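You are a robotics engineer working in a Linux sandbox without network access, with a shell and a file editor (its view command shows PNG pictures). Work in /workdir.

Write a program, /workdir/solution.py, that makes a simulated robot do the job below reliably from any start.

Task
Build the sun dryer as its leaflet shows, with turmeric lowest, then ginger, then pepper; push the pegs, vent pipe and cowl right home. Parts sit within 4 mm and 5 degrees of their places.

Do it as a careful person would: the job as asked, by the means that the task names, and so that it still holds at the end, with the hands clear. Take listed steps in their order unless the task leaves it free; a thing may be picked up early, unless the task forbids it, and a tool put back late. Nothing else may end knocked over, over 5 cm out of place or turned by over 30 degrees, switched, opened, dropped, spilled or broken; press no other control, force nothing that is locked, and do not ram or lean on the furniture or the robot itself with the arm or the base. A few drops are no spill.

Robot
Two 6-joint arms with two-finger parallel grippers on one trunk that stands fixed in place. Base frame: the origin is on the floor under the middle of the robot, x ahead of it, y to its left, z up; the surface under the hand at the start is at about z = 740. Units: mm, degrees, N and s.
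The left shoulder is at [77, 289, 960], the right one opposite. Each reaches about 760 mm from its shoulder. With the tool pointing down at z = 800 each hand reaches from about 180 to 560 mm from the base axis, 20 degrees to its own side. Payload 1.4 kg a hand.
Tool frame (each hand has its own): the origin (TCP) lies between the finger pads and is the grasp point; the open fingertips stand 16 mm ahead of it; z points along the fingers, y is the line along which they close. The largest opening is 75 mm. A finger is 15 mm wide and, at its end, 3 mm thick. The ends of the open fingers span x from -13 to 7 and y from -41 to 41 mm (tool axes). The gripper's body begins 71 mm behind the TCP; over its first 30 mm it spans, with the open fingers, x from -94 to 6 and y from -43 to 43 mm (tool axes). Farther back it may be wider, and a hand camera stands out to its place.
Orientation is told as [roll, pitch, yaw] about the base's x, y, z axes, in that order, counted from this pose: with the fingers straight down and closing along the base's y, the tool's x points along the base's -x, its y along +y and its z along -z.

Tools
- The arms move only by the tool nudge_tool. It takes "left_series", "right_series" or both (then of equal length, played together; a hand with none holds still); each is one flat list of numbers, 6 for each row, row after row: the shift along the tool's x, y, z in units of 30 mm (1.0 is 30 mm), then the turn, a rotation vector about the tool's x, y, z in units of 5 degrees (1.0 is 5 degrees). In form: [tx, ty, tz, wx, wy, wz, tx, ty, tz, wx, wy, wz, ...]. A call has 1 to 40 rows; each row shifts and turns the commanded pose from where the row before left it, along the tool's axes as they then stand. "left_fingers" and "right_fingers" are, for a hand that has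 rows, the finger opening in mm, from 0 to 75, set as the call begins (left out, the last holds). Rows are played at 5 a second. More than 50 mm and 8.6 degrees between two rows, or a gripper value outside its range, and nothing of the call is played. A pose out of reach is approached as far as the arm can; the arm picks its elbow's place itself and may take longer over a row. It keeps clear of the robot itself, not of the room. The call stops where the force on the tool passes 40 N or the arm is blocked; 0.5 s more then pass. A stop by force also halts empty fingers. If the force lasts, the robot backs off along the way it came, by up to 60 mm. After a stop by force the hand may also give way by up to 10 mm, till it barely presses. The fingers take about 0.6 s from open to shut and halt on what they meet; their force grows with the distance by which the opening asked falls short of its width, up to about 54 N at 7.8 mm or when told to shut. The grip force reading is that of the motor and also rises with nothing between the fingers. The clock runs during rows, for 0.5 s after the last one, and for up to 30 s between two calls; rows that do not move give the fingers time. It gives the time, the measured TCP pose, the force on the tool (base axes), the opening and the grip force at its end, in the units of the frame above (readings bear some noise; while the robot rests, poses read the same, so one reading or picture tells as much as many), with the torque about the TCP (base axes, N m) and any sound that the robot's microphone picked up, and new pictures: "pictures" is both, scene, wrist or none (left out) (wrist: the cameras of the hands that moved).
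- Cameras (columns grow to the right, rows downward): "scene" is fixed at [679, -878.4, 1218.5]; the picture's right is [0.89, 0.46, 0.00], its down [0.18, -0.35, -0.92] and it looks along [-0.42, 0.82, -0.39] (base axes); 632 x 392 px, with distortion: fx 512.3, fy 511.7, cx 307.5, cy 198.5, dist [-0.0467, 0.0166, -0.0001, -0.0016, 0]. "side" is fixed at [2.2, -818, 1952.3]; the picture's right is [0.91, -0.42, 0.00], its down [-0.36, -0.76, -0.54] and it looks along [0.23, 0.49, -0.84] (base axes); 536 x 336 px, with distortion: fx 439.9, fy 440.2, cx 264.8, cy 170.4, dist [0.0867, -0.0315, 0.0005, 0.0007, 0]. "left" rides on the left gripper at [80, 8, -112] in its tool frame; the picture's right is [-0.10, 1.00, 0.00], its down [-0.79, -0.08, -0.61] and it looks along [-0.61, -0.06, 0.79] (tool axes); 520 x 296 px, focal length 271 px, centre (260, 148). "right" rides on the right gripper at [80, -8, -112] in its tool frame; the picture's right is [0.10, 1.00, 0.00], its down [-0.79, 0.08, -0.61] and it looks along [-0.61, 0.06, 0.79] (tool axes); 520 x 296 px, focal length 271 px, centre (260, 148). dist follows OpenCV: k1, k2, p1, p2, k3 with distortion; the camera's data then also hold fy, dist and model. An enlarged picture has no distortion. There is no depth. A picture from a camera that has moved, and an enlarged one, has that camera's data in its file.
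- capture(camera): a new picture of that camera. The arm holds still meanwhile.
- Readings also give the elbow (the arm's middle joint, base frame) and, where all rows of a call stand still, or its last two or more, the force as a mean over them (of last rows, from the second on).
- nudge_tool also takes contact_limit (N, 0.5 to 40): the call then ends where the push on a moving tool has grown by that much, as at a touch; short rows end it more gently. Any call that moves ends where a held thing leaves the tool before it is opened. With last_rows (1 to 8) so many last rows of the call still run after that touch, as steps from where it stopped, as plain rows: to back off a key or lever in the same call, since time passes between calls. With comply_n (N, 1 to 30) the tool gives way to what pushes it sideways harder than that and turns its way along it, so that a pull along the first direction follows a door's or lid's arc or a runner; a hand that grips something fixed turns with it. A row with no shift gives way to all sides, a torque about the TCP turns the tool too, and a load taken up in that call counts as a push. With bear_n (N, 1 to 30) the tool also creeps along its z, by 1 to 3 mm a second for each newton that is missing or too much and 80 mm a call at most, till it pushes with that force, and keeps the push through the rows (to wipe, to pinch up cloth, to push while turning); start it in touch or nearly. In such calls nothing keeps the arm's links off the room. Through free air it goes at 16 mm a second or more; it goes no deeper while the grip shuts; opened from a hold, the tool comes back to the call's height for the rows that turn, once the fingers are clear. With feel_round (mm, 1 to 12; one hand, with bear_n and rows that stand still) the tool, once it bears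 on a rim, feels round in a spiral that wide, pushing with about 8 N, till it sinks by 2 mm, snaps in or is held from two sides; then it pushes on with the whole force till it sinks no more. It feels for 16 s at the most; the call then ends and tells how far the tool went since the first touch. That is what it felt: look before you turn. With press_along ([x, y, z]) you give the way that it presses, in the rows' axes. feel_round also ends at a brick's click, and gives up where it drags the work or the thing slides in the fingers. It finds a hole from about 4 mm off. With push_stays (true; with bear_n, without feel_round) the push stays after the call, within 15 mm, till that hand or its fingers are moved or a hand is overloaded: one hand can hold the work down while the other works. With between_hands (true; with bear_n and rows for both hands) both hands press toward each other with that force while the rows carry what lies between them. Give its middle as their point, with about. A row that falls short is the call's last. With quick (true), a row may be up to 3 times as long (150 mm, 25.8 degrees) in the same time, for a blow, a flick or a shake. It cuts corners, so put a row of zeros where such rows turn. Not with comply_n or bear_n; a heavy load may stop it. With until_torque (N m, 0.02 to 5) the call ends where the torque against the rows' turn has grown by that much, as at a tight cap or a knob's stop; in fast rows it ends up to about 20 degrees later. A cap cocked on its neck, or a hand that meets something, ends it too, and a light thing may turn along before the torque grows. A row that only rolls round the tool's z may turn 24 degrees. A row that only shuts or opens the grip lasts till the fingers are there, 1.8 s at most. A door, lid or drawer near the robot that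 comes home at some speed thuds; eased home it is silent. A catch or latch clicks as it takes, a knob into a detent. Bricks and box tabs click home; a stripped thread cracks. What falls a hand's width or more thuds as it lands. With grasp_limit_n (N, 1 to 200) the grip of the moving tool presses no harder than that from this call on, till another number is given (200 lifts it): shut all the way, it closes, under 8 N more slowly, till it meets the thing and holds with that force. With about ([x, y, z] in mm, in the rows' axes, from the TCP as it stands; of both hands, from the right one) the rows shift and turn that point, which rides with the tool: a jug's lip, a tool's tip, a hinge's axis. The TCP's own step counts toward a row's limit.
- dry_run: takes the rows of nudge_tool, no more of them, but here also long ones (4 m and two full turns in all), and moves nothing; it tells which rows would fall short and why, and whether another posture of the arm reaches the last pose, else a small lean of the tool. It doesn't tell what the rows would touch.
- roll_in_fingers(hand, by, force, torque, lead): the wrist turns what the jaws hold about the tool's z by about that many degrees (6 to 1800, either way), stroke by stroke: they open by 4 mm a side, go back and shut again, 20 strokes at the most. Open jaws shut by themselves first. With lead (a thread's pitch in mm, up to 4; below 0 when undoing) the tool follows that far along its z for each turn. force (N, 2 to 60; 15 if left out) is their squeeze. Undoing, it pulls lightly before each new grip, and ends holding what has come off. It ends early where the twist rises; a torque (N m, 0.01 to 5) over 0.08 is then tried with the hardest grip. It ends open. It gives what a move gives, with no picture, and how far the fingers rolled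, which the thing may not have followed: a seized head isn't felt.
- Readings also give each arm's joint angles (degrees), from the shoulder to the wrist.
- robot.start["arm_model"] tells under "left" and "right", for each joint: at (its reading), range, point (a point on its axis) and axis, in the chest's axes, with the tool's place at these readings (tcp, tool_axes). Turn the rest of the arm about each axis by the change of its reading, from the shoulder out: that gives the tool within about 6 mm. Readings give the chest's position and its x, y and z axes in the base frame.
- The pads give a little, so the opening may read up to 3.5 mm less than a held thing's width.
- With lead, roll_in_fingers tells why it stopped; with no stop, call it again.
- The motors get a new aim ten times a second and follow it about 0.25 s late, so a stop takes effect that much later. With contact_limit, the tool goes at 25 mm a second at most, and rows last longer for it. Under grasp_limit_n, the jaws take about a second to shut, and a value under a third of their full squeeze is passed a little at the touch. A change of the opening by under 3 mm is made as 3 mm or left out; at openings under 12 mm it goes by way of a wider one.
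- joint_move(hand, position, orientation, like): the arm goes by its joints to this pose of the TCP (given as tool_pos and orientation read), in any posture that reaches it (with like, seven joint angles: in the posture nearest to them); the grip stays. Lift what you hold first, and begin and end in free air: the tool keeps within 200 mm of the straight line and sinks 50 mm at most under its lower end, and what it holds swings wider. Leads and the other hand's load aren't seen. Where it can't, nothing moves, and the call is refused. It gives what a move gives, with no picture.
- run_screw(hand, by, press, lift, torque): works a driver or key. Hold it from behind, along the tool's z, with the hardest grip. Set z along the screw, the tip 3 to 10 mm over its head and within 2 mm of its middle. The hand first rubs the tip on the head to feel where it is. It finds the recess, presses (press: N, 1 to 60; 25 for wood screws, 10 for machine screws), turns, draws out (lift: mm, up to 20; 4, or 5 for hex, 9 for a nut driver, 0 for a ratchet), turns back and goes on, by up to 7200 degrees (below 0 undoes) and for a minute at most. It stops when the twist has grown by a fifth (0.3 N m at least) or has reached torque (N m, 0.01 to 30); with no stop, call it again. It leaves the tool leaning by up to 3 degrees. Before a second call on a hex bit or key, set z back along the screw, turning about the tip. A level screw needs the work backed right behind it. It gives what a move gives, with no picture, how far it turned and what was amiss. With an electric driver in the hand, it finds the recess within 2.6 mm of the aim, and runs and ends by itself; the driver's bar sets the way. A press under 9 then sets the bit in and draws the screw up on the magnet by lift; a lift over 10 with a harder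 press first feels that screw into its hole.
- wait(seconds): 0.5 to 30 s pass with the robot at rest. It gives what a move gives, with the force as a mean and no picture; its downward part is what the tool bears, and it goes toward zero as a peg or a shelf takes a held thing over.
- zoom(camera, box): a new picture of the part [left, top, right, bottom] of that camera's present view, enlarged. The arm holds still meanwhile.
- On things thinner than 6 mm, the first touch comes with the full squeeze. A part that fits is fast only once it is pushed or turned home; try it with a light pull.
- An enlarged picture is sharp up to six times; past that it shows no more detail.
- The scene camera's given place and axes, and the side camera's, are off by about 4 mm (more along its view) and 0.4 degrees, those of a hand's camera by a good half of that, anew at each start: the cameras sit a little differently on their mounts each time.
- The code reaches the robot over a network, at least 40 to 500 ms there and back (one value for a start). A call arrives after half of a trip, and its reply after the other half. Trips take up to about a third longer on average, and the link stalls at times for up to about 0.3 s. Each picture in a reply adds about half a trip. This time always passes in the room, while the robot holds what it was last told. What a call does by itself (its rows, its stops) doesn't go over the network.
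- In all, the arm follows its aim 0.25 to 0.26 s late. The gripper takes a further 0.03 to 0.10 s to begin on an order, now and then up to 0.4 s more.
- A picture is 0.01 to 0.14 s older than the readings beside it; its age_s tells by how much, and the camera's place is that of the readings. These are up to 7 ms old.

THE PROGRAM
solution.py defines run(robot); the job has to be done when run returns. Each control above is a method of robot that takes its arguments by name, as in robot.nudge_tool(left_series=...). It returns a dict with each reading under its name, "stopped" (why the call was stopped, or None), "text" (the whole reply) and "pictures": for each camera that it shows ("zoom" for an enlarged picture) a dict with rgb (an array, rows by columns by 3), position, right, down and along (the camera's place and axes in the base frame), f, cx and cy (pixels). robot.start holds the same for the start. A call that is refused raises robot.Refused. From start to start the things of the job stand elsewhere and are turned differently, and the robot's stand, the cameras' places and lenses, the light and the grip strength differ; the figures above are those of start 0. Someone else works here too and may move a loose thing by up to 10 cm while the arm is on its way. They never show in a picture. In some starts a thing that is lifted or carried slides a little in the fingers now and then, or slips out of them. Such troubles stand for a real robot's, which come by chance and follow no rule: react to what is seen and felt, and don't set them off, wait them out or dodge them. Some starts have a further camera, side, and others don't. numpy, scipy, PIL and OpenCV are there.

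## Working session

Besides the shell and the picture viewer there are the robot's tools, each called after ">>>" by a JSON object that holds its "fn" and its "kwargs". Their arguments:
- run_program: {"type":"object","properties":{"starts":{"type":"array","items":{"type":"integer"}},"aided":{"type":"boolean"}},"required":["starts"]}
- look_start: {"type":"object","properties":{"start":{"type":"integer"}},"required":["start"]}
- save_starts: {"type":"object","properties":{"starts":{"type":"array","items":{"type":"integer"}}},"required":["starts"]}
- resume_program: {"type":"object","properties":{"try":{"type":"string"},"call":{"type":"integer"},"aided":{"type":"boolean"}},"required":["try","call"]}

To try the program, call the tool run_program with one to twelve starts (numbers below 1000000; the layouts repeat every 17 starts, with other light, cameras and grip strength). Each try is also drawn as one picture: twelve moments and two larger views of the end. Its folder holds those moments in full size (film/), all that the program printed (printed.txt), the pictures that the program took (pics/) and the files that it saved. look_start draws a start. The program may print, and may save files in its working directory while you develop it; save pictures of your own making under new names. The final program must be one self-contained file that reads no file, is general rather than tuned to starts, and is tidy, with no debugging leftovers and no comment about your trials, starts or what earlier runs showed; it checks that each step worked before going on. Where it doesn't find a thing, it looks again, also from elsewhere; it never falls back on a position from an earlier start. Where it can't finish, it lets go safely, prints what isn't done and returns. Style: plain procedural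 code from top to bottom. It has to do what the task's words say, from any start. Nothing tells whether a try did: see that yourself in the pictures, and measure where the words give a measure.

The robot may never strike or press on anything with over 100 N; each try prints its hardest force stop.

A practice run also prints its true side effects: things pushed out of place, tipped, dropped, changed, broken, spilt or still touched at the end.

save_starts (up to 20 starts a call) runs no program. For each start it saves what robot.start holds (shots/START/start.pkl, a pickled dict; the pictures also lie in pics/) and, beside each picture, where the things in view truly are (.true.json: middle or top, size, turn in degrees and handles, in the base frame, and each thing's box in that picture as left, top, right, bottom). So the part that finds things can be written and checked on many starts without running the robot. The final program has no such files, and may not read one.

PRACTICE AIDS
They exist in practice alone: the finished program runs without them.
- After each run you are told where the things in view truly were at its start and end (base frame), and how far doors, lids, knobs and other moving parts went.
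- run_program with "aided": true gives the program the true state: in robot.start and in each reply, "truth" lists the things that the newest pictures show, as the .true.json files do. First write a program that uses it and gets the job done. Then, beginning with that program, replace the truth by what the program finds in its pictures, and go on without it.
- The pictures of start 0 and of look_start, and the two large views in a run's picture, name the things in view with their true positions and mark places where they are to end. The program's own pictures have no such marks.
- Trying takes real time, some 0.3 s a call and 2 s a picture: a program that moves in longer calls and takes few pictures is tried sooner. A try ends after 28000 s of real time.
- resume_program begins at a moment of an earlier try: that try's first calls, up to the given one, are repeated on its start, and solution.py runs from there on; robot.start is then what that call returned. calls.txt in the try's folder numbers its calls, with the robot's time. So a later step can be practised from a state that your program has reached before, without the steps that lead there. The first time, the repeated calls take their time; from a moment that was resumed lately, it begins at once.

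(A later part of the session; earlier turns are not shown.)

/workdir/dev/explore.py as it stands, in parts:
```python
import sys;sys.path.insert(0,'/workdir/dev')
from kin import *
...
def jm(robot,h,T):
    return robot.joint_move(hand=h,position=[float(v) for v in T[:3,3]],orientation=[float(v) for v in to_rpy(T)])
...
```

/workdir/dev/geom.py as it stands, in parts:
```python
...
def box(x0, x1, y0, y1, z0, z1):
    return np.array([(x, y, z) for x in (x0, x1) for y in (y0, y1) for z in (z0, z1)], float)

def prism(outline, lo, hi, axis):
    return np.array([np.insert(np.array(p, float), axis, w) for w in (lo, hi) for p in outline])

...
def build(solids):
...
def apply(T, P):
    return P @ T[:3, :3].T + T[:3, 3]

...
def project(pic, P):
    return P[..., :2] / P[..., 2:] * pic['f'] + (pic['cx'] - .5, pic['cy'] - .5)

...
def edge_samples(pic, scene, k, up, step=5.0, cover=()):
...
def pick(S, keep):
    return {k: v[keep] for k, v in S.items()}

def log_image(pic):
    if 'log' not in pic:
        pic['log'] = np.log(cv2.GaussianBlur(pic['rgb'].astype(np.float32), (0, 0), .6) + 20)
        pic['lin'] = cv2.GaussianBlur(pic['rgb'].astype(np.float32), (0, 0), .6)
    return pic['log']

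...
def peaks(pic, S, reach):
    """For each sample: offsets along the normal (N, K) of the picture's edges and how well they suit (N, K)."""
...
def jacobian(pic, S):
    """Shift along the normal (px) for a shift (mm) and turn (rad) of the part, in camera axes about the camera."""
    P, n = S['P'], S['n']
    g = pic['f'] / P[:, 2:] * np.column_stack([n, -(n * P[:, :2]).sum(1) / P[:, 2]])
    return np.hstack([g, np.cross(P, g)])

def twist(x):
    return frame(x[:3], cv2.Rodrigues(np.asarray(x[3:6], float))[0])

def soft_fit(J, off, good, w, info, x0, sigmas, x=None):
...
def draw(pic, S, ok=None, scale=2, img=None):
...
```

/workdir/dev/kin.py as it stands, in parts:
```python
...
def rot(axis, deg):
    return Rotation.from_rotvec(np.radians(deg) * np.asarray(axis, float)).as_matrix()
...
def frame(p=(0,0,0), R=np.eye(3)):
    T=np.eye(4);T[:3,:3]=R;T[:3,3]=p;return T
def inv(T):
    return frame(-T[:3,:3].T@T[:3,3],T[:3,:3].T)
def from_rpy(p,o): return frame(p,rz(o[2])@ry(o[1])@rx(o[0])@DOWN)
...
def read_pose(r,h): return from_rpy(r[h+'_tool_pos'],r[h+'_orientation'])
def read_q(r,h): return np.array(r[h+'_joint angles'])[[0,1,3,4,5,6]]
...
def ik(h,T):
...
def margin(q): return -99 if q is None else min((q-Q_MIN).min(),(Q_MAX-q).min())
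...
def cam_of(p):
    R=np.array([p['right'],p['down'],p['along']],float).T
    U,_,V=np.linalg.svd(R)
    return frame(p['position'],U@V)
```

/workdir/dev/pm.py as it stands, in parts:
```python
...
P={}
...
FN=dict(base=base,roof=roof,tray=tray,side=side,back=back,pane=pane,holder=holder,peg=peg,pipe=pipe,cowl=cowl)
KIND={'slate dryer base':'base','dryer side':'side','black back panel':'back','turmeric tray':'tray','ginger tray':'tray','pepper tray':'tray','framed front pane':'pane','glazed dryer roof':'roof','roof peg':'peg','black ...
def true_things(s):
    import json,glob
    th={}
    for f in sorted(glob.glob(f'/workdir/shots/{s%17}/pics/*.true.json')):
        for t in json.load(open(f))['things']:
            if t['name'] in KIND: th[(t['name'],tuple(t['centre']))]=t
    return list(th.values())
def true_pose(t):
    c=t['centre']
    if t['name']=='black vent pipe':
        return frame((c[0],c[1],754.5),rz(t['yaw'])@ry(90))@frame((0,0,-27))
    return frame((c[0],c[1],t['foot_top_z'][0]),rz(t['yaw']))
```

View /tmp/m.png

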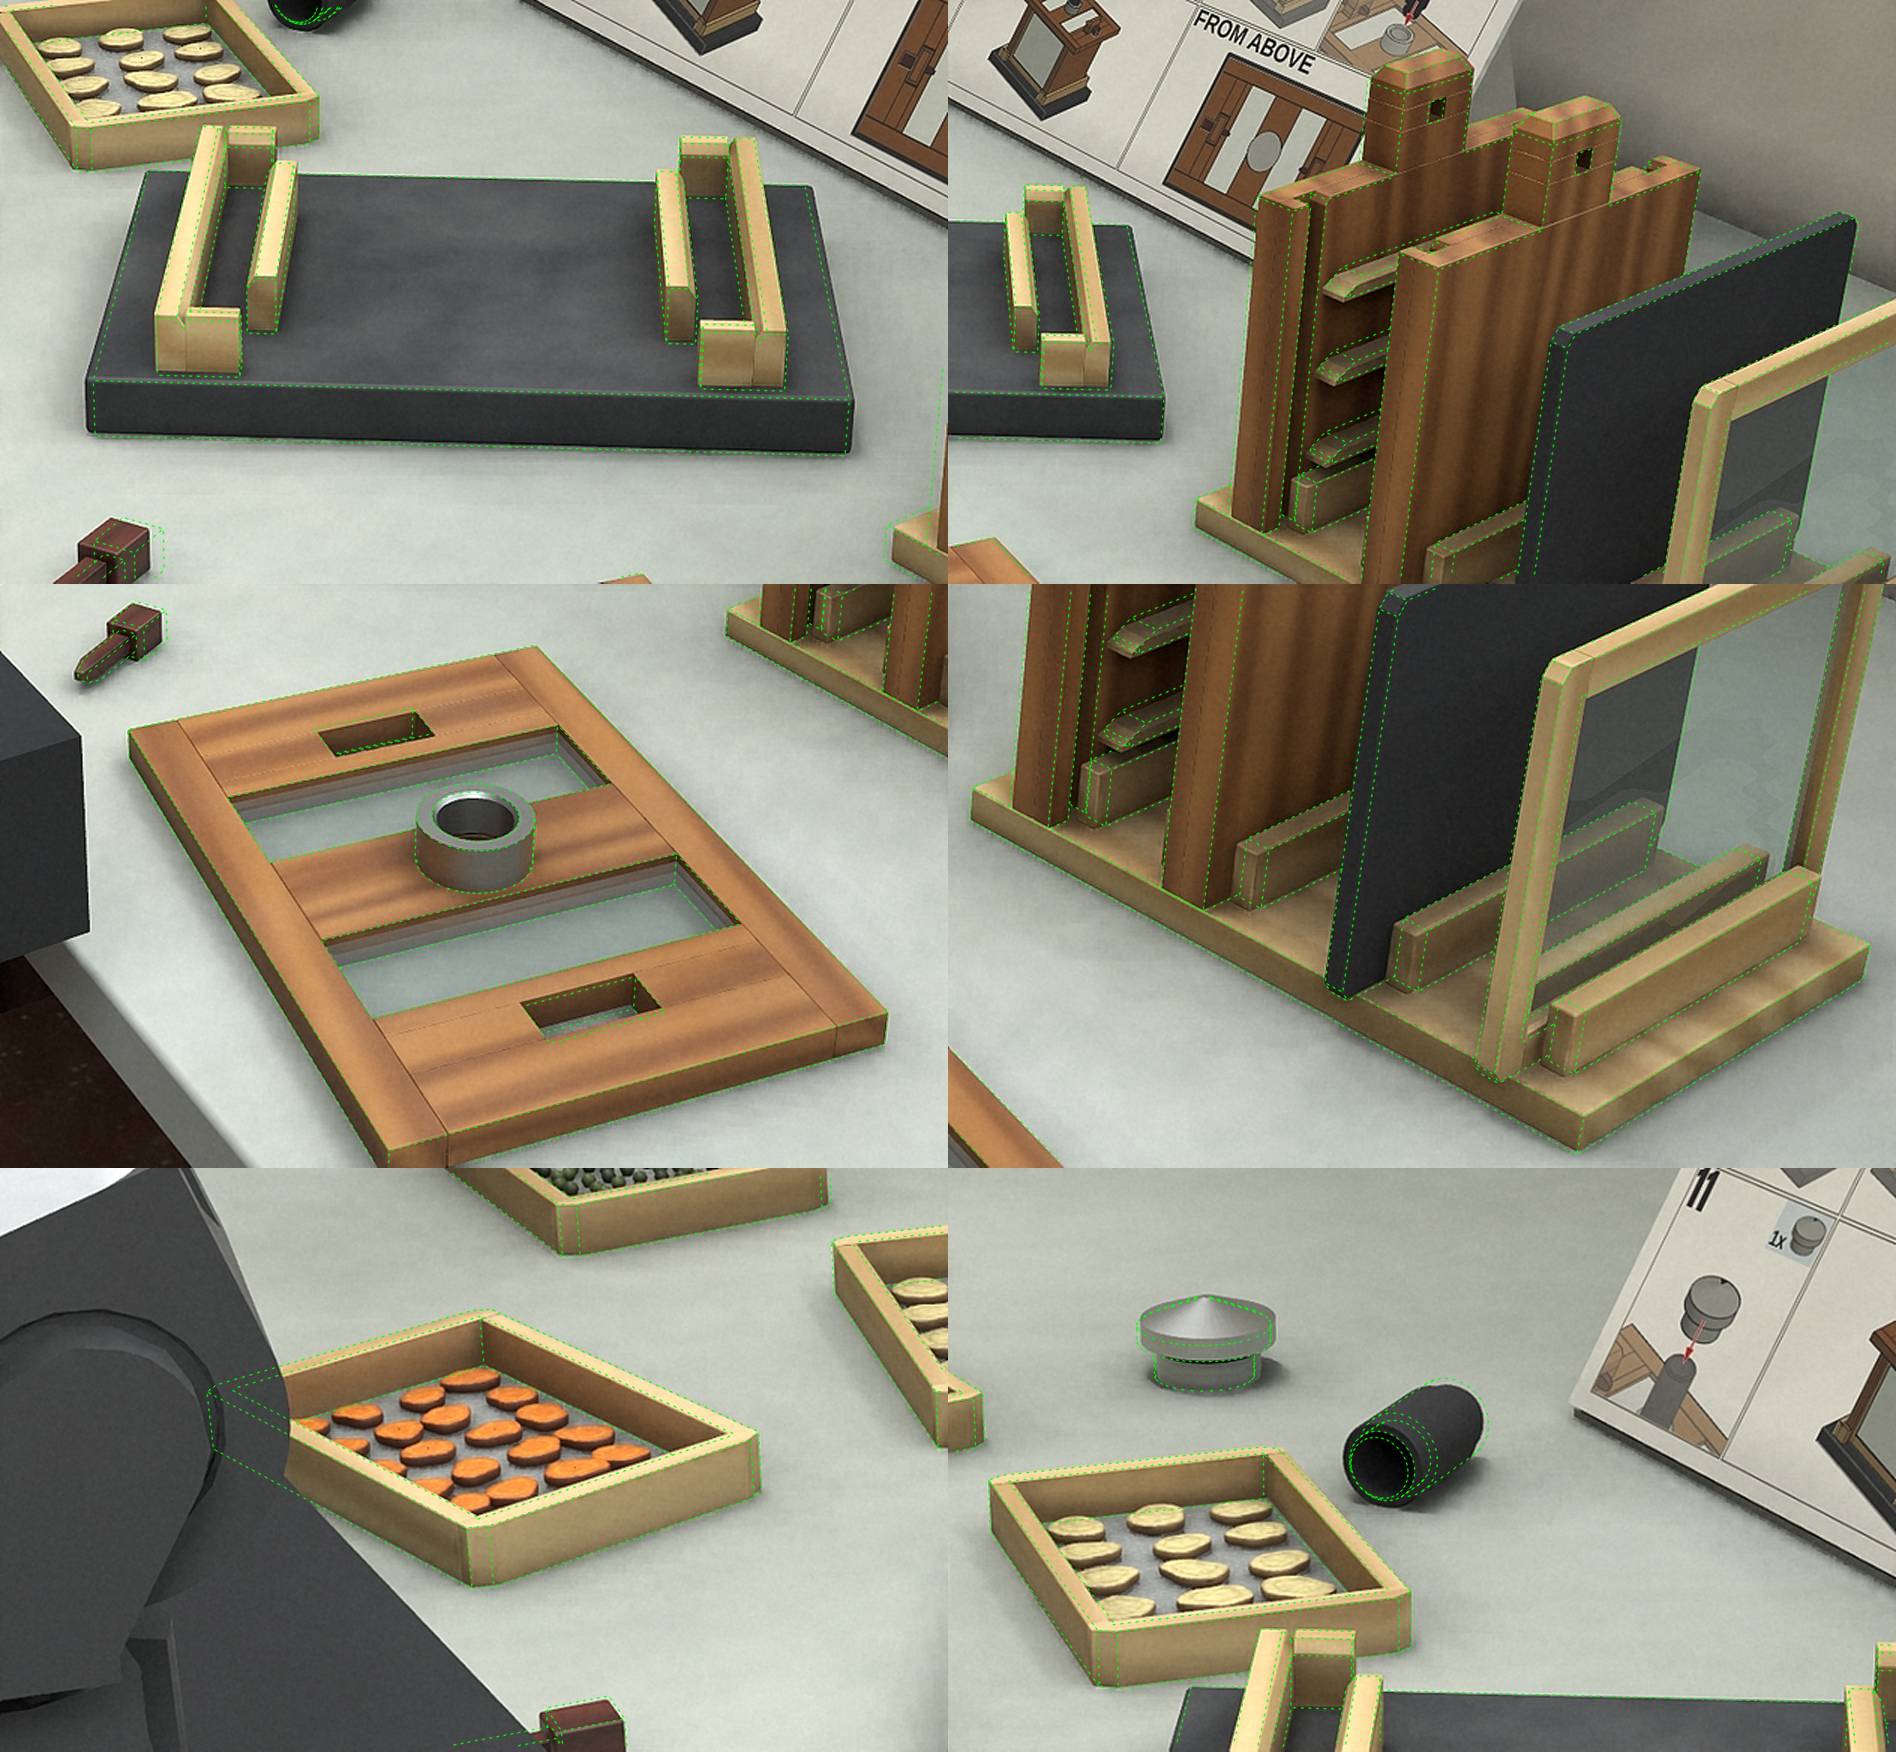

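```bash
cd /workdir; cat >> dev/geom.py <<'E'

RNG = np.random.default_rng(0)
TO_LC = np.array([[.33, .34, .33], [1.0, 0.0, -1.0]], np.float32).T

def slopes(pic, sigma):
    key = ('slopes', sigma)
    if key not in pic:
        lc = cv2.GaussianBlur(log_image(pic) @ TO_LC, (0, 0), sigma)
        g = np.dstack([cv2.Sobel(lc, -1, 1, 0), cv2.Sobel(lc, -1, 0, 1)]) * (sigma + .4) * 2.5 / 8
        pic[key] = cv2.copyMakeBorder(g, 1, 1, 1, 1, cv2.BORDER_CONSTANT, value=0)
    return pic[key]

def agreement(pic, S, uv, sigma):
    """Mean agreement of the picture's colour steps with the samples, for each set of places uv (H, N, 2)."""
    uv = (uv + 1).astype(np.float32)
    g = cv2.remap(slopes(pic, sigma), uv[..., 0], uv[..., 1], cv2.INTER_LINEAR)
    want = S['step'] @ TO_LC
    size = np.linalg.norm(want, axis=1)
    want = want / (size[:, None] + .1)
    w = np.hstack([want * S['n'][:, :1], want * S['n'][:, 1:]]).astype(np.float32)
    v = np.einsum('hnc,nc->hn', g, w)
    weight = S['span'] * np.minimum(size, .6)
    return np.tanh(v / .3) @ weight / weight.sum()

def moved(pic, S, X):
    R = Rotation.from_rotvec(X[:, 3:]).as_matrix()
    return project(pic, np.einsum('hij,nj->hni', R, S['P']) + X[:, None, :3])

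def search(pic, S, cov, count=1500):
    if len(S['P']) > 350:
        S = pick(S, RNG.permutation(len(S['P']))[:350])
    J = jacobian(pic, S)
    A = J.T @ J / len(J)
    info = np.linalg.inv(cov)
    spread = np.sqrt(np.trace(A @ cov))
    X = RNG.multivariate_normal(np.zeros(6), cov, count, method='eigh')
    X[0] = 0
    for sigma in [s for s in (8, 8, 5, 5, 3, 3, 2, 2, 1.2, 1.2) if s < max(spread * .6, 1.3)]:
        score = agreement(pic, S, moved(pic, S, X), sigma) - .004 * np.einsum('hi,ij,hj->h', X, info, X)
        order = np.argsort(-score)
        keep = [order[0]]
        for i in order[1:300]:
            d = X[keep] - X[i]
            if len(keep) < 20 and np.einsum('hi,ij,hj->h', d, A, d).min() > sigma ** 2 * .5: keep.append(i)
        best = X[keep]
        local = np.linalg.inv(info + A * 4 / sigma ** 2)
        X = np.vstack([best, best[RNG.integers(0, len(best), 500) * RNG.integers(1, 4, 500) // 3] + RNG.multivariate_normal(np.zeros(6), local, 500, method='eigh')])
    return best[0], score[order[0]]

def join(SS):
    return {k: np.concatenate([s[k] for s in SS]) for k in SS[0]}
E
sed -i 's/rz(t\[.yaw.\])@ry(90))@frame((0,0,-27))/rz(t["yaw"])@ry(-90))@frame((0,0,-27))/' dev/pm.py
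cat > /tmp/t2.py <<'E'
import sys;sys.path.insert(0,'/workdir/dev')
from pm import *
import pickle,time
from PIL import Image
np.set_printoptions(precision=2,suppress=True,linewidth=150)
M={k:build(FN[k](P[k])) for k in FN}
views=[]
def fitcam(pic,C,th,cov):
    for it in range(3):
        scene=[(M[KIND[t['name']]],inv(C)@true_pose(t)) for t in th]
        S=join([edge_samples(pic,scene,k,C[2,:3]) for k in range(len(scene))])
        if it==0: x,sc=search(pic,S,cov)
        else:
            off,good=peaks(pic,S,6);x,H,ok=soft_fit(jacobian(pic,S),off,good,S['span'],np.linalg.inv(cov),np.zeros(6),np.geomspace(2.5,.8,8))
        C=C@inv(twist(x))
    return C,sc,(ok>.3).mean()
L=pickle.load(open('/workdir/runs/005_start0/geo0.pkl','rb'));th=true_things(0)
for i,e in enumerate(L):
    pic=e['pic'];C0=cam_of(pic)
    if pic['f']<272:
        t0=time.time()
        C,sc,ok=fitcam(pic,C0,th,np.diag(np.array([10,10,10,.05,.05,.05])**2))
        T=read_pose(e['r'],e['h']);D=C@inv(C0)
        print(e['tag'],e['h'],'%.2f %.2f'%(sc,ok),(D@T)[:3,3]-T[:3,3],np.degrees(Rotation.from_matrix(D[:3,:3]).as_rotvec()),read_q(e['r'],e['h']),ik(e['h'],D@T)-read_q(e['r'],e['h']))
    else: views.append((dict(pic),C,th,e['tag']))
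for s in (6,15):
    th=true_things(s)
    for e in pickle.load(open(f'/workdir/runs/007_start{s}/geo.pkl','rb')):
        pic=e['pic'];C,sc,ok=fitcam(pic,cam_of(pic),th,np.diag(np.array([4,4,6,.007,.007,.007])**2))
        views.append((pic,C,th,e['tag']))
import json
for run,s,ids in (('004_start1',1,range(7,13)),('003_start0',0,[3])):
    th=true_things(s)
    for i in ids:
        f=f'/workdir/runs/{run}/pics/{i:03d}_zoom'
        pic=json.load(open(f+'.json'));pic['rgb']=np.array(Image.open(f+'.png').convert('RGB'))
        C,sc,ok=fitcam(pic,cam_of(pic),th,np.diag(np.array([4,4,6,.007,.007,.007])**2))
        views.append((pic,C,th,'x'))
pickle.dump([({k:v for k,v in p.items() if k in('rgb','f','cx','cy')},C,th,tag) for p,C,th,tag in views],open('/tmp/views.pkl','wb'))
E
python3 /tmp/t2.py
```

```text
base left 0.53 0.57 [ -8.78 -11.22   1.48] [-1.73 -2.22 -0.56] [ 64.7  45.2  57.9  71.3 110.8 -98. ] [ 1.94 -0.9   2.05 -3.13  1.45  1.35]
base left 0.71 0.71 [-5.94 -8.11  1.73] [-0.81 -2.42 -0.26] [50.1 32.7 68.  66.  94.3 76.6] [ 1.84 -1.55  2.31 -2.75  1.7   1.26]
base left 0.59 0.63 [-2.98 -8.7   2.45] [-1.1  -2.75 -0.21] [ 52.2  35.1  63.6  67.2  94.3 -35. ] [ 1.52 -1.51  2.26 -3.2   1.78  0.86]
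base left 0.60 0.67 [-10.8  -10.35   2.32] [-1.25 -2.24 -0.07] [ 69.4  27.9  85.9  50.6 120.1   0. ] [ 2.45  0.08  0.06 -0.96  2.29  2.13]
slot left 0.50 0.48 [-2.66  1.46  0.76] [-1.29 -2.33 -0.56] [25.6 56.  61.5 66.4 72.2 77.7] [-0.06 -3.29  5.87 -5.01 -0.12 -0.69]
slot left 0.68 0.61 [-1.99 -3.17  0.25] [-1.51 -1.42 -0.78] [42.4 53.9 55.6 65.1 99.5 37.8] [ 0.43 -2.55  4.56 -4.16 -0.19 -0.42]
tray left 0.50 0.47 [-1.32 -7.97 -5.05] [-0.02 -3.37 -0.11] [ 44.8  45.8  79.7  67.9 104.4 -34.7] [ 1.69 -0.27  1.79 -3.25  1.96  2.17]
tray left 0.55 0.61 [-4.08 -4.48  2.77] [-0.91 -2.36 -0.39] [ 42.   23.8 109.5  40.5 109.8  16.1] [ 1.41 -2.06  2.38 -2.26  1.02  1.02]
tray left 0.53 0.56 [ 0.33  0.03 -1.49] [ 0.33 -3.51 -0.34] [ 16.9  32.   97.3  52.1  69.3 -27.3] [ 0.55 -2.73  3.89 -4.54  1.32  0.3 ]
cowl left 0.82 0.80 [ 2.96 -3.15 -3.88] [-1.25 -2.66 -0.94] [28.7 51.3 63.6 57.7 99.8 18.6] [ 0.27 -2.19  4.79 -5.69  0.18 -0.62]
cowl left 0.47 0.48 [-0.22 -2.74 -0.08] [-0.12 -3.15 -0.53] [ 25.2  55.5  55.6  67.2  79.2 -49.7] [ 0.75 -3.41  6.24 -5.67  1.24  0.13]
roof right 0.44 0.62 [ 2.63  0.82 -1.84] [-0.93 -1.89 -1.66] [  7.5   9.7 113.2  68.  104.9 -42.4] [ 0.28 -0.11  0.51 -1.5   0.81  2.18]
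roof right 0.61 0.76 [-0.42 -3.13 -0.68] [-0.45 -1.14 -2.14] [-17.2 -19.9 134.8  54.3  90.1 -19.9] [-1.03 -1.04  0.86 -1.12  0.25  1.  ]
roof right 0.49 0.62 [ 0.13  2.16 -2.67] [ 0.71 -3.44 -0.68] [ 44.3  28.8 119.9  67.7 125.6 -38.7] [ 0.55 -0.3   0.74 -1.77  0.88  2.64]
roof right 0.55 0.61 [ 0.54 -1.71 -0.73] [-1.3  -0.31 -1.76] [-24.2   7.3 111.4  70.4  82.4 -95.3] [ 0.17 -0.42  0.58 -1.3   0.76  2.18]
sides right 0.69 0.83 [-1.27 -2.8  -1.34] [-0.26 -0.35 -2.04] [-12.4  35.3  60.6  69.9  76.8  41.9] [-0.33 -1.6   2.77 -2.12  0.63  1.77]
sides right 0.61 0.83 [-1.89 -2.01 -0.77] [-0.56 -0.98 -2.22] [-4.3 28.  70.  67.9 95.  85.3] [ 0.1  -1.71  2.96 -2.03  1.09  2.19]
sides right 0.75 0.94 [-1.92  0.52  0.65] [ 0.11 -1.86 -1.95] [  7.6  19.4  77.8  59.5 104.2   2.1] [ 0.26 -1.76  2.67 -2.16  1.    2.  ]
sides right 0.50 0.62 [-1.24  1.71  0.95] [-0.32 -0.48 -2.17] [  1.7  25.9  73.2  64.6  84.8 -81.5] [ 0.64 -0.6   0.83 -0.92  1.14  2.55]
panes right 0.61 0.74 [-0.69 -0.32  0.78] [-0.35  0.28 -2.07] [-22.4  29.   69.5  69.6  72.3 -77.9] [ 0.26 -0.28  0.25 -0.62  0.84  2.25]
```

```bash
cd /workdir; cat > dev/fitgeo.py <<'E'
import sys;sys.path.insert(0,'/workdir/dev')
from pm import *
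import pickle,time,json
from PIL import Image
np.set_printoptions(precision=2,suppress=True,linewidth=150)
views=pickle.load(open(sys.argv[1],'rb'))
kinds=sys.argv[2].split(',')
P0={k:dict(v) for k,v in P.items()}
poses=[[inv(C)@true_pose(t) for t in th] for p,C,th,tag in views]
def verts(k,p): return np.vstack([v for m,v in FN[k](p)])
for it,(reach,sig) in enumerate([(12,4),(10,3),(8,2.5),(6,2),(5,1.5),(4,1),(4,.8),(4,.8)]):
  M={k:build(FN[k](P[k])) for k in FN}
  for kind in kinds:
    names=list(P[kind]);V0=verts(kind,P[kind])
    dV=np.array([(verts(kind,{**P[kind],n:P[kind][n]+.01})-V0)/.01 for n in names])
    rows=[]
    for vi,(pic,C,th,tag) in enumerate(views):
        scene=[(M[KIND[t['name']]],T) for t,T in zip(th,poses[vi])]
        for k,t in enumerate(th):
            if KIND[t['name']]!=kind: continue
            S=edge_samples(pic,scene,k,C[2,:3])
            if len(S['P'])<(120 if kind not in('peg','pipe','cowl','back') else 25): continue
            off,good=peaks(pic,S,reach);J=jacobian(pic,S)
            T=poses[vi][k];c=apply(T,M[kind]['mid'])
            J[:,3:]=np.cross(S['P']-c,J[:,:3])
            dP=(dV[:,S['e'][:,0]]*(1-S['s'])[:,None]+dV[:,S['e'][:,1]]*S['s'][:,None])@T[:3,:3].T
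            G=np.einsum('pnc,nc->np',dP,J[:,:3])
            info=np.diag(1/np.array([1,1,1.5,.006,.006,.006])**2)*(1 if kind not in('peg','pipe','cowl') else np.array([1,1,20,1,1,1]))
            x,H,ok=soft_fit(J,off,good,S['span'],info,np.zeros(6),[sig*1.5,sig*1.2,sig,sig])
            if (ok>.3).mean()<.4: continue
            rows.append([vi,k,J,G,off,good,S['span'],info,c,x])
    p=np.zeros(len(names));p0=np.array([P0[kind][n]-P[kind][n] for n in names])
    for inner in range(8):
        A=np.eye(len(names))/2**2;b=A@p0;store=[]
        for r in rows:
            vi,k,J,G,off,good,w,info,c,x=r
            pr=good*np.exp(-.5*((off-(J@x+G@p)[:,None])/sig)**2);tot=pr.sum(1)
            wt=w*tot/(tot+.15)/sig**2*.3;tg=(pr*off).sum(1)/(tot+1e-12)
            Hxx=np.linalg.inv((J.T*wt)@J+info);Hxp=(J.T*wt)@G;bx=J.T@(wt*tg)
            A+=(G.T*wt)@G-Hxp.T@Hxx@Hxp;b+=G.T@(wt*tg)-Hxp.T@Hxx@bx;store.append((Hxx,Hxp,bx))
        p=np.linalg.solve(A,b)
        for r,(Hxx,Hxp,bx) in zip(rows,store): r[-1]=Hxx@(bx-Hxp@p)
    for vi,k,J,G,off,good,w,info,c,x in rows: poses[vi][k]=frame(c)@twist(x)@frame(-c)@poses[vi][k]
    for n,d in zip(names,p): P[kind][n]+=d
    if it==7: print(kind,len(rows),' '.join('%s=%.2f(%.2f)'%(n,P[kind][n],s) for n,s in zip(names,np.sqrt(np.diag(np.linalg.inv(A))))))
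pickle.dump((P,poses),open('/tmp/fit.pkl','wb'))
E
time python3 dev/fitgeo.py /tmp/views.pkl base,roof,tray,side,back,pane,holder,peg,pipe,cowl
```

```text
base 21 h=19.48(0.03) c=2.36(0.03) cz=3.74(0.05) o0=88.91(0.04) o1=98.52(0.04) oy=79.31(0.08) i0=62.38(0.04) i1=71.94(0.04) iy=48.22(0.07) e0=71.01(0.06) e1=79.36(0.07) ex=72.14(0.06)
roof 12 t=11.73(0.04) m0=71.19(0.08) m1=88.85(0.08) my=18.89(0.07) fy=62.17(0.05) w0=21.94(0.04) w1=62.10(0.05) r=19.07(0.05) ri=13.94(0.07)
tray 19 w=6.70(0.03) we=7.93(0.04) c=6.85(0.26) cx=3.13(0.07) f=3.12(0.04)
side 24 t=15.94(0.03) h=124.67(0.06) g=8.97(0.09) g0=54.22(0.06) g1=61.91(0.05) ty=17.92(0.04) tz=4.46(0.08) tcx=2.96(0.05) tcy=2.83(0.08) hy=4.06(0.12) hz0=140.39(0.19) hz1=148.07(0.17) r1=29.72(0.17) r2=61.73(0.15) r3=93.83(0.13) ry=52.02(0.10) rt=4.68(0.13) rc=5.99(0.16) rcz=3.01(0.18)
back 15 c=2.90(0.22) cz=3.82(0.27) b=3.09(0.38) bz=3.90(0.30)
pane 8 c=2.98(0.23) cz=3.90(0.24) b=3.62(0.44) bz=4.18(0.34) w=11.75(0.07) wb=11.05(0.22) wt=11.55(0.08)
holder 15 x1=-85.11(0.10) x2=-25.12(0.12) x3=34.98(0.09) x4=85.13(0.07) gs=9.05(0.08) gp=4.21(0.05) w=7.62(0.05) y=60.00(0.06)
peg 14 hl=17.58(0.08) s=3.41(0.07) sz=3.38(0.04) c=6.93(0.43) e=1.56(0.17) ez=1.61(0.13)
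pipe 7 R=14.84(0.03) r=11.71(0.06) l=14.61(0.12) c=2.44(0.65) cz=0.47(0.12)
cowl 12 z0=12.77(0.31) z1=20.69(0.10) rt=1.75(0.56) r=22.21(0.07)
real	0m12.305s
user	0m14.088s
sys	0m0.272s
```

```bash
cd /workdir; cat > solution.py <<'E'
import sys;sys.path.insert(0,'/workdir/dev')
from explore import *
LOG=[];np.set_printoptions(precision=1,suppress=True,linewidth=150)
def nud(robot,h,rows,**k):
    return robot.nudge_tool(**{h+'_series':[float(v) for r in rows for v in (*(np.array(r[:3])/30),*(np.array(r[3:])/5))]},**k)
def run(robot):
    st=robot.start;h='right'
    p0=st['pictures']['scene'];C=cam_of(p0)
    G=[]
    c=np.array([330,-420,1010.])
    for gap in (75,0):
      for name,o in (('y',(0,-0,37)),('x',(0,0,-53)),('-x',(0,0,127))):
        T=from_rpy(c,o)
        v=(c+[0,0,80])-C[:3,3];v/=np.linalg.norm(v);ax=np.cross(v,[0,0,1]);ax/=np.linalg.norm(ax)
        T[:3,:3]=rot(ax,np.degrees(np.arcsin(v[2])))@T[:3,:3]
        for dz in (0,-30,-60):
            T[2,3]=c[2]+dz
            if margin(ik(h,T))>1: break
        else: print('no',name);continue
        jm(robot,h,T);r=nud(robot,h,[[0]*6]*5,right_fingers=gap)
        T=read_pose(r,h);m=inv(C)@T@[-10,0,-95,1]
        u=p0['f']*m[0]/m[2]+p0['cx'];v=p0['f']*m[1]/m[2]+p0['cy'];hh=125*p0['f']/m[2];w=hh/.62
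        z=robot.zoom(camera='scene',box=[float(max(0,u-w)),float(max(0,v-hh)),float(u+w),float(v+hh)])
        G.append((name,gap,T,z['pictures']['zoom']))
    pickle.dump(G,open('grip.pkl','wb'))
    r=jm(robot,h,from_rpy((380,-200,940),(0,0,0)));print(r['text'].split('\n')[9:12])
    T0=from_rpy((380,-200,940),(0,0,0))
    def show(tag,r): 
        D=inv(T0)@read_pose(r,h);print(tag,r['time_s'],D[:3,3],np.degrees(Rotation.from_matrix(D[:3,:3]).as_rotvec()),r['right_ft_force'],r['stopped'])
    show('start',r);show('wait',robot.wait(seconds=1));show('zero',nud(robot,h,[[0]*6]))
    for ax in range(3):
        for d in (1,1,1,1,-1,-1,-1,-1):
            row=[0]*6;row[ax]=d;show('t%d %+d'%(ax,d),nud(robot,h,[row]))
    for ax in (3,5):
        for d in (.5,.5,.5,-.5,-.5,-.5):
            row=[0]*6;row[ax]=d;show('r%d %+.1f'%(ax,d),nud(robot,h,[row]))
    r=nud(robot,h,[[20,0,0,0,0,0]]*3);show('big',r);show('wait',robot.wait(seconds=.5));show('wait',robot.wait(seconds=2))
    r=nud(robot,h,[[-20,0,0,0,0,0]]*3+[[0]*6]*3);show('back',r);show('wait',robot.wait(seconds=2))
    print(r['text'][-300:]);print(robot.dry_run(right_series=[-20,0,0,0,0,0]))
E
```

```text
(no output)
```

>>> {"fn": "run_program", "kwargs": {"starts": [0]}}

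```text
start 0: the program ran to its end; ended at 60 s after 57 calls; force stops 0; side effects: none; picture: runs/008_start0/film.png
truly, at the start (base frame, mm): slate dryer base middle [401.0, -89.0, 760.0], turned -98.0 degrees; dryer side middle [540.0, -285.0, 832.0], turned -101.0 degrees; dryer side middle [530.0, -334.0, 832.0], turned 79.0 degrees; black back panel middle [518.0, -398.0, 814.0], turned -11.0 degrees; turmeric tray middle [212.0, 137.0, 749.0], turned -102.0 degrees; ginger tray middle [360.0, 134.0, 749.0], turned -81.0 degrees; pepper tray middle [348.0, 360.0, 749.0], turned -43.0 degrees; framed front pane middle [509.0, -447.0, 814.0], turned -11.0 degrees; glazed dryer roof middle [281.0, -374.0, 754.0], turned -64.0 degrees; roof peg middle [216.0, -66.0, 747.0], turned 131.0 degrees; roof peg middle [183.0, -1.0, 747.0], turned -157.0 degrees; black vent pipe middle [563.0, 43.0, 754.0], turned -92.0 degrees; vent cowl middle [476.0, 101.0, 754.0], turned -147.0 degrees; panel holder middle [525.0, -363.0, 756.0], turned -101.0 degrees; sun dryer leaflet middle [711.0, 12.0, 873.0], turned -90.0 degrees
truly, at the end (base frame, mm): slate dryer base middle [401.0, -89.0, 760.0], turned -98.0 degrees; dryer side middle [540.0, -285.0, 832.0], turned -101.0 degrees; dryer side middle [530.0, -334.0, 832.0], turned 79.0 degrees; black back panel middle [518.0, -398.0, 814.0], turned -11.0 degrees; turmeric tray middle [212.0, 137.0, 749.0], turned -102.0 degrees; ginger tray middle [360.0, 134.0, 749.0], turned -81.0 degrees; pepper tray middle [348.0, 360.0, 749.0], turned -43.0 degrees; framed front pane middle [509.0, -447.0, 814.0], turned -11.0 degrees; glazed dryer roof middle [281.0, -374.0, 754.0], turned -64.0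 degrees; roof peg middle [216.0, -66.0, 747.0], turned 131.0 degrees; roof peg middle [183.0, -1.0, 747.0], turned -157.0 degrees; black vent pipe middle [563.0, 43.0, 754.0], turned -92.0 degrees; vent cowl middle [476.0, 101.0, 754.0], turned -147.0 degrees; panel holder middle [525.0, -363.0, 756.0], turned -101.0 degrees; sun dryer leaflet middle [711.0, 12.0, 873.0], turned -90.0 degrees
-0.2  0. ] [1.7, 1.7, 0.8] None
t1 -1 31.3 [-0.6  1.9 -0.3] [ 0.  -0.2  0.1] [1.3, 0.0, 1.3] None
t1 -1 32.2 [-0.7  1.2 -0.1] [ 0.  -0.2  0.2] [2.5, 0.7, 0.1] None
t2 +1 33.1 [-0.1  0.4  0.8] [0.1 0.  0.3] [1.5, 0.7, 0.6] None
t2 +1 34.0 [0.6 0.8 1.7] [0.1 0.  0.2] [2.2, 0.8, 0.4] None
t2 +1 34.9 [0.5 0.2 2.3] [0.1 0.1 0.2] [1.0, 1.3, 1.2] None
t2 +1 35.8 [0.8 0.1 3.9] [0.1 0.1 0.2] [2.2, 0.8, 0.3] None
t2 -1 36.7 [0.3 0.2 3.2] [0.1 0.  0.2] [-1.3, 0.1, -1.2] None
t2 -1 37.6 [0.4 0.6 3. ] [0.1 0.  0.2] [-1.0, 0.4, -1.7] None
t2 -1 38.5 [-0.2  0.2  1.8] [ 0.  -0.1  0.2] [-0.9, -0.1, -2.3] None
t2 -1 39.5 [-0.4  0.8  0.7] [ 0.  -0.1  0.2] [-1.1, 0.4, -1.0] None
r3 +0.5 40.3 [-0.5  0.2 -0.5] [ 0.5 -0.1  0.1] [-3.0, -2.3, -0.9] None
r3 +0.5 41.2 [-0.4  0.4 -0.1] [ 0.8 -0.2 -0.1] [-1.2, -0.4, 1.1] None
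r3 +0.5 42.1 [ 0.3  0.6 -0.2] [ 1.2 -0.1 -0.3] [-3.4, -1.6, -1.0] None
r3 -0.5 43.0 [-0.1 -0.4 -0.4] [ 1.2 -0.1 -0.1] [-1.8, -0.5, -1.9] None
r3 -0.5 43.9 [-0.2 -0.5 -0.4] [0.8 0.  0. ] [-2.6, 0.4, -1.6] None
r3 -0.5 44.8 [ 0.1 -0.6  1.1] [0.3 0.  0.2] [2.3, 1.3, -0.7] None
r5 +0.5 45.8 [-0.5  0.2 -0.2] [0.1 0.  0.4] [-3.7, -1.8, -1.4] None
r5 +0.5 46.7 [ 0.3 -0.4  0.1] [0.1 0.1 0.7] [3.1, 0.7, 0.6] None
r5 +0.5 47.6 [-0.3 -0.4 -0.3] [0.1 0.  1.2] [1.6, 0.7, 0.7] None
r5 -0.5 48.5 [-0.2 -0.3 -0.2] [0.1 0.  1.1] [-0.6, -0.4, 1.1] None
r5 -0.5 49.4 [ 0.   0.4 -0.1] [0.1 0.  0.9] [0.1, -0.2, -0.2] None
r5 -0.5 50.3 [-0.3 -0.2  0.1] [0.1 0.  0.5] [-2.9, -0.1, -1.3] None
big 51.6 [59.4 -0.8  0.7] [ 0.1  0.2 -0.1] [3.3, 0.2, 0.2] None
wait 52.8 [59.5 -0.9  0.7] [ 0.1  0.3 -0.1] [2.3, 0.8, 0.6] None
wait 55.5 [59.6 -0.9  0.7] [ 0.1  0.3 -0.1] [2.3, 0.5, 0.3] None
back 57.5 [0.6 0.3 0.1] [ 0.  -0.3  0.4] [-3.6, 0.0, -1.3] None
wait 60.1 [0.5 0.3 0. ] [ 0.  -0.3  0.4] [-2.3, -0.1, -0.7] None
er_gap: 0.0
right_finger_force: 41.6
right_joint angles: [15.4, 23.3, 0.0, 85.5, 71.0, 90.1, 15.8]
right_elbow: [180.0, -267.2, 1201.9]
right joints allow a turn about the tool's z of: [100.0, -140.0]
chest position: [-0.1, -0.0, 959.8]
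chest axes: [[1.0, 0.0, 0.0], [0.0, 1.0, 0.0], [0.0, 0.0, 1.0]]
{'stopped': None, 'text': 'right hand would fall short: row 1 (row 1: joint 4 at its end (1 is at the shoulder); short by 501.0 mm and 0.0 degrees; no clear posture reaches the last pose from here)', 'right hand would fall short': 'row 1 (row 1: joint 4 at its end (1 is at the shoulder); short by 501.0 mm and 0.0 degrees; no clear posture reaches the last pose from here)', 'pictures': {}}
```

```bash
cd /workdir; cat > /tmp/t3.py <<'E'
import sys;sys.path.insert(0,'/workdir/dev')
from pm import *
import pickle
from PIL import Image
G=pickle.load(open('/workdir/runs/008_start0/grip.pkl','rb'));out=[]
for name,gap,T,pic in G:
    M=inv(cam_of(pic))@T
    a,z=np.meshgrid(np.arange(-130,130,.5),np.arange(-240,30,.5))
    P=np.stack([a,0*a,z],-1) if name=='y' else np.stack([0*a-(0 if name=='x' else 0),a,z],-1)
    uv=project(pic,apply(M,P)).astype(np.float32)
    im=cv2.remap(pic['rgb'],uv[...,0],uv[...,1],cv2.INTER_CUBIC)
    im=(255*(im/255.)**.55).astype(np.uint8)
    for v in range(-120,130,20):
        im[::4,(v+130)*2]=(255,0,0);cv2.putText(im,str(v),((v+130)*2-14,535),0,.35,(255,0,0))
    for v in range(-240,30,20):
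        im[(v+240)*2,::4]=(255,0,0);cv2.putText(im,str(v),(0,(v+240)*2),0,.35,(255,0,0))
    cv2.putText(im,name+str(gap),(40,20),0,.6,(255,255,0));out.append(im)
    print(name,gap,(inv(T)@cam_of(pic))[:3,3])
n=len(out)//2
Image.fromarray(np.vstack([np.hstack(out[:n]),np.hstack(out[n:])])).save('/tmp/m.png')
E
python3 /tmp/t3.py
```

```text
y 75 [  -7.13333284 -608.69680477  -80.52506088]
x 75 [-607.7108545     1.26104585  -76.26288147]
y 0 [  -3.37540987 -607.57688224  -79.88985405]
x 0 [-607.36436673   -1.17374462  -74.17606318]
```

View /tmp/m.png

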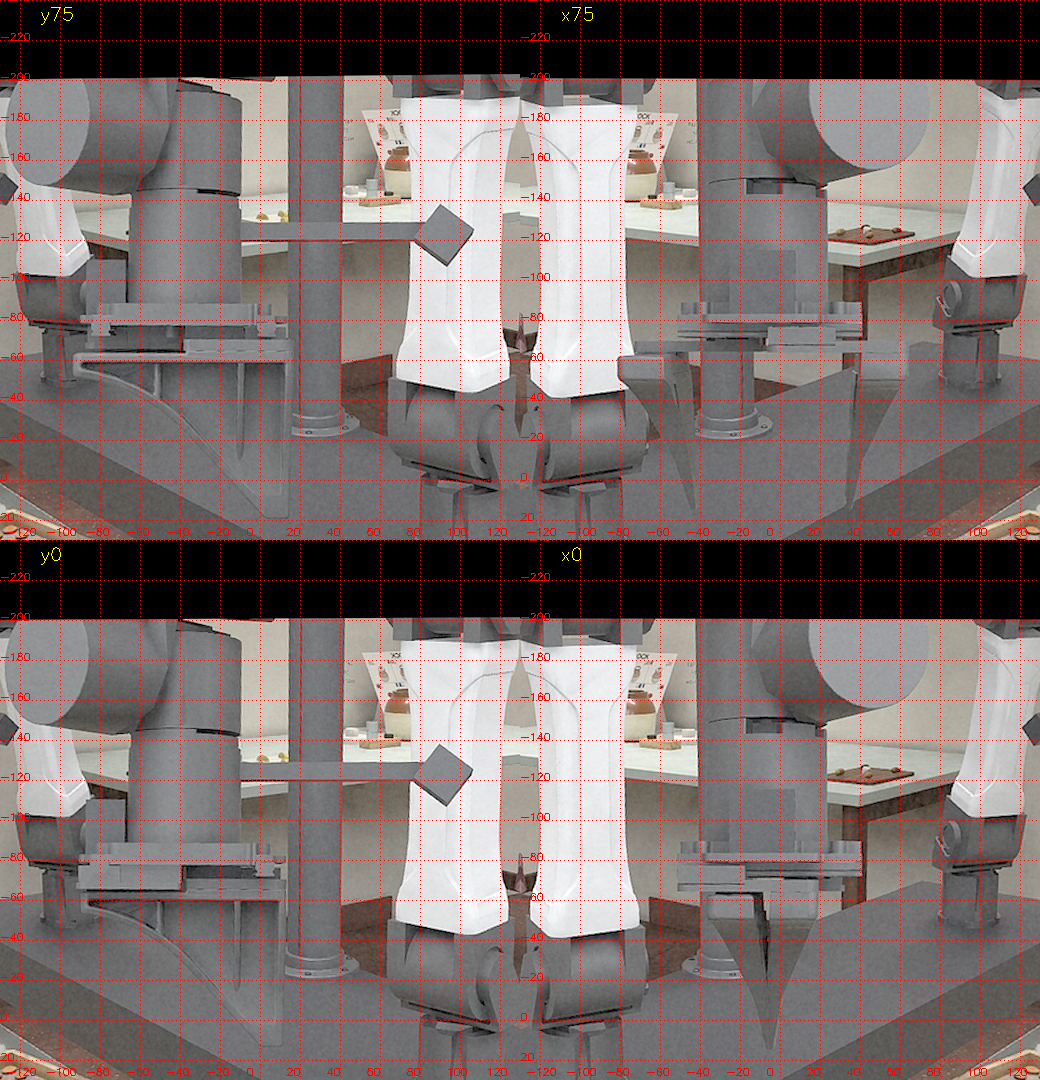

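```bash
cd /workdir; cat > /tmp/t4.py <<'E'
import sys;sys.path.insert(0,'/workdir/dev')
from pm import *
import itertools
def grasp(p,close_yaw,tilt,flip):
    # closing axis at close_yaw about z (tool y = part y rotated)
    return frame(p,rz(close_yaw+180*flip)@ry(-tilt)@DOWN)
def mg(h,T):
    q=ik(h,T)
    if q is None: return -99
    return min(margin(q),q[2]-22,q[4]-20,160-q[4])
up=lambda d:frame((0,0,d))
for s in range(17):
    th=true_things(s);by={}
    for t in th: by.setdefault(t['name'],[]).append(t)
    B=true_pose(by['slate dryer base'][0]);line='%2d (%d,%d,%d) '%(s,*B[:2,3],by['slate dryer base'][0]['yaw'])
    def best(T,targets,Gs,lift,pre,hands=('right',)):
        r=[]
        for h in hands:
          for key,G in Gs:
            a=min(mg(h,T@G),mg(h,up(lift)@T@G))
            if a<0: continue
            for D in targets: r.append((min(a,mg(h,D@G),mg(h,up(pre)@D@G)),key))
        ok=[k for m,k in r if m>5]
        return str(min(ok,key=lambda k:abs(k[0])+abs(k[1])*1.5)).replace(' ','') if ok else 'NONE'
    Gs=[((t,0),grasp((-5,0,147),90,t,f)) for t in range(-80,81,10) for f in(0,1)]
    for t in by['dryer side']:
        line+=' S'+'/'.join(best(true_pose(t),[B@frame((0,0,0),rz(a))@frame((-75,0,20))],Gs,35,35) for a in(0,180))
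    Gs=[((t,u),grasp((u,0,112),0,t,f)) for t in range(-90,91,10) for f in(0,1) for u in(-50,-25,0,25,50)]
    for n in('black back panel','framed front pane'):
        line+=' P'+'/'.join(best(true_pose(by[n][0]),[B@frame((0,y,20),rz(a)) for a in(0,180)],Gs,35,135) for y in(58,-58))
    print(line)
E
python3 /tmp/t4.py
```

```text
 0 (401,-89,-98)  S(20,0)/NONE SNONE/(10,0) P(30,0)/(10,0) P(30,0)/(10,0)
 1 (485,-80,69)  SNONE/(40,0) S(30,0)/NONE P(20,0)/(40,0) P(20,0)/(40,0)
 2 (447,26,-93)  S(40,0)/NONE SNONE/(10,0) P(50,0)/(30,0) P(50,0)/(30,0)
 3 (453,-126,0)  S(20,0)/NONE SNONE/(40,0) P(20,0)/(20,0) P(20,0)/(20,0)
 4 (424,-133,-97)  S(10,0)/NONE SNONE/(10,0) P(30,0)/(10,0) P(30,0)/(10,0)
 5 (448,-73,178)  SNONE/(0,0) S(40,0)/NONE P(20,0)/(30,0) P(20,0)/(30,0)
 6 (467,-128,-34)  S(20,0)/NONE SNONE/(20,0) P(40,0)/(20,0) P(40,0)/(30,0)
 7 (474,-126,167)  SNONE/(10,0) S(30,0)/NONE P(20,0)/(30,0) P(20,0)/(30,0)
 8 (471,-190,26)  SNONE/NONE S(30,0)/NONE P(30,0)/(30,0) P(30,0)/(30,0)
 9 (396,-150,-87)  S(10,0)/NONE SNONE/(10,0) P(40,0)/(10,0) P(40,0)/(10,0)
10 (467,-3,24)  S(20,0)/NONE SNONE/NONE P(30,0)/(30,0) P(30,0)/(30,0)
11 (446,-155,-90)  S(10,0)/NONE SNONE/(10,0) P(60,0)/(10,0) P(60,0)/(10,0)
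12 (421,-115,-19)  S(10,0)/NONE SNONE/(20,0) P(30,0)/(20,0) P(40,0)/(40,0)
13 (480,-173,-84)  S(20,0)/NONE SNONE/(30,0) PNONE/(30,0) PNONE/(40,0)
14 (430,8,-93)  S(40,0)/NONE SNONE/(10,0) P(40,0)/(20,0) P(40,0)/(20,0)
15 (489,2,91)  SNONE/(40,0) S(20,0)/NONE P(30,0)/(70,0) P(30,0)/(70,0)
16 (398,-25,-86)  S(40,0)/NONE SNONE/(30,0) P(40,0)/(20,0) P(40,0)/(20,0)
```

```bash
cd /workdir; cat > /tmp/t5.py <<'E'
import sys;sys.path.insert(0,'/workdir/dev')
from pm import *
import pickle,json
from PIL import Image
def undist(p):
    p=dict(p)
    if 'dist' in p:
        K=np.array([[p['f'],0,p['cx']-.5],[0,p['fy'],p['cy']-.5],[0,0,1]]);K2=K.copy();K2[1,1]=p['f']
        p['rgb']=cv2.undistort(p['rgb'],K,np.array(p['dist']),None,K2)
    return p
out=[]
for s,c in ((0,'scene'),(8,'scene'),(1,'scene'),(7,'scene'),(3,'side'),(4,'scene')):
    d=pickle.load(open(f'/workdir/shots/{s}/start.pkl','rb'));pic=undist(d['pictures'][c]);C=cam_of(pic)
    slab=build([('robot',box(-130,130,-420,420,853,893))])
    scene=[(slab,inv(C))]
    th=[t for f in ('scene','side','left','right') for t in json.load(open(f'/workdir/shots/{s}/pics/000_{f}.true.json'))['things'] if 'sun dryer leaflet'==t['name']]
    if th: scene.append((build([('metal',prism([(-96.5,0),(96.5,0),(96.5,1),(80,265),(76,265)],-210,210,0))]),inv(C)@true_pose(th[0])))
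    S=join([edge_samples(pic,scene,k,C[2,:3]) for k in range(len(scene))])
    im=draw(pic,S,scale=1);o=np.zeros((392,632,3),np.uint8);o[:im.shape[0],:im.shape[1]]=im;out.append(o)
Image.fromarray(np.vstack([np.hstack(out[:3]),np.hstack(out[3:])])).save('/tmp/m.png')
E
python3 /tmp/t5.py
```

```text
(no output)
```

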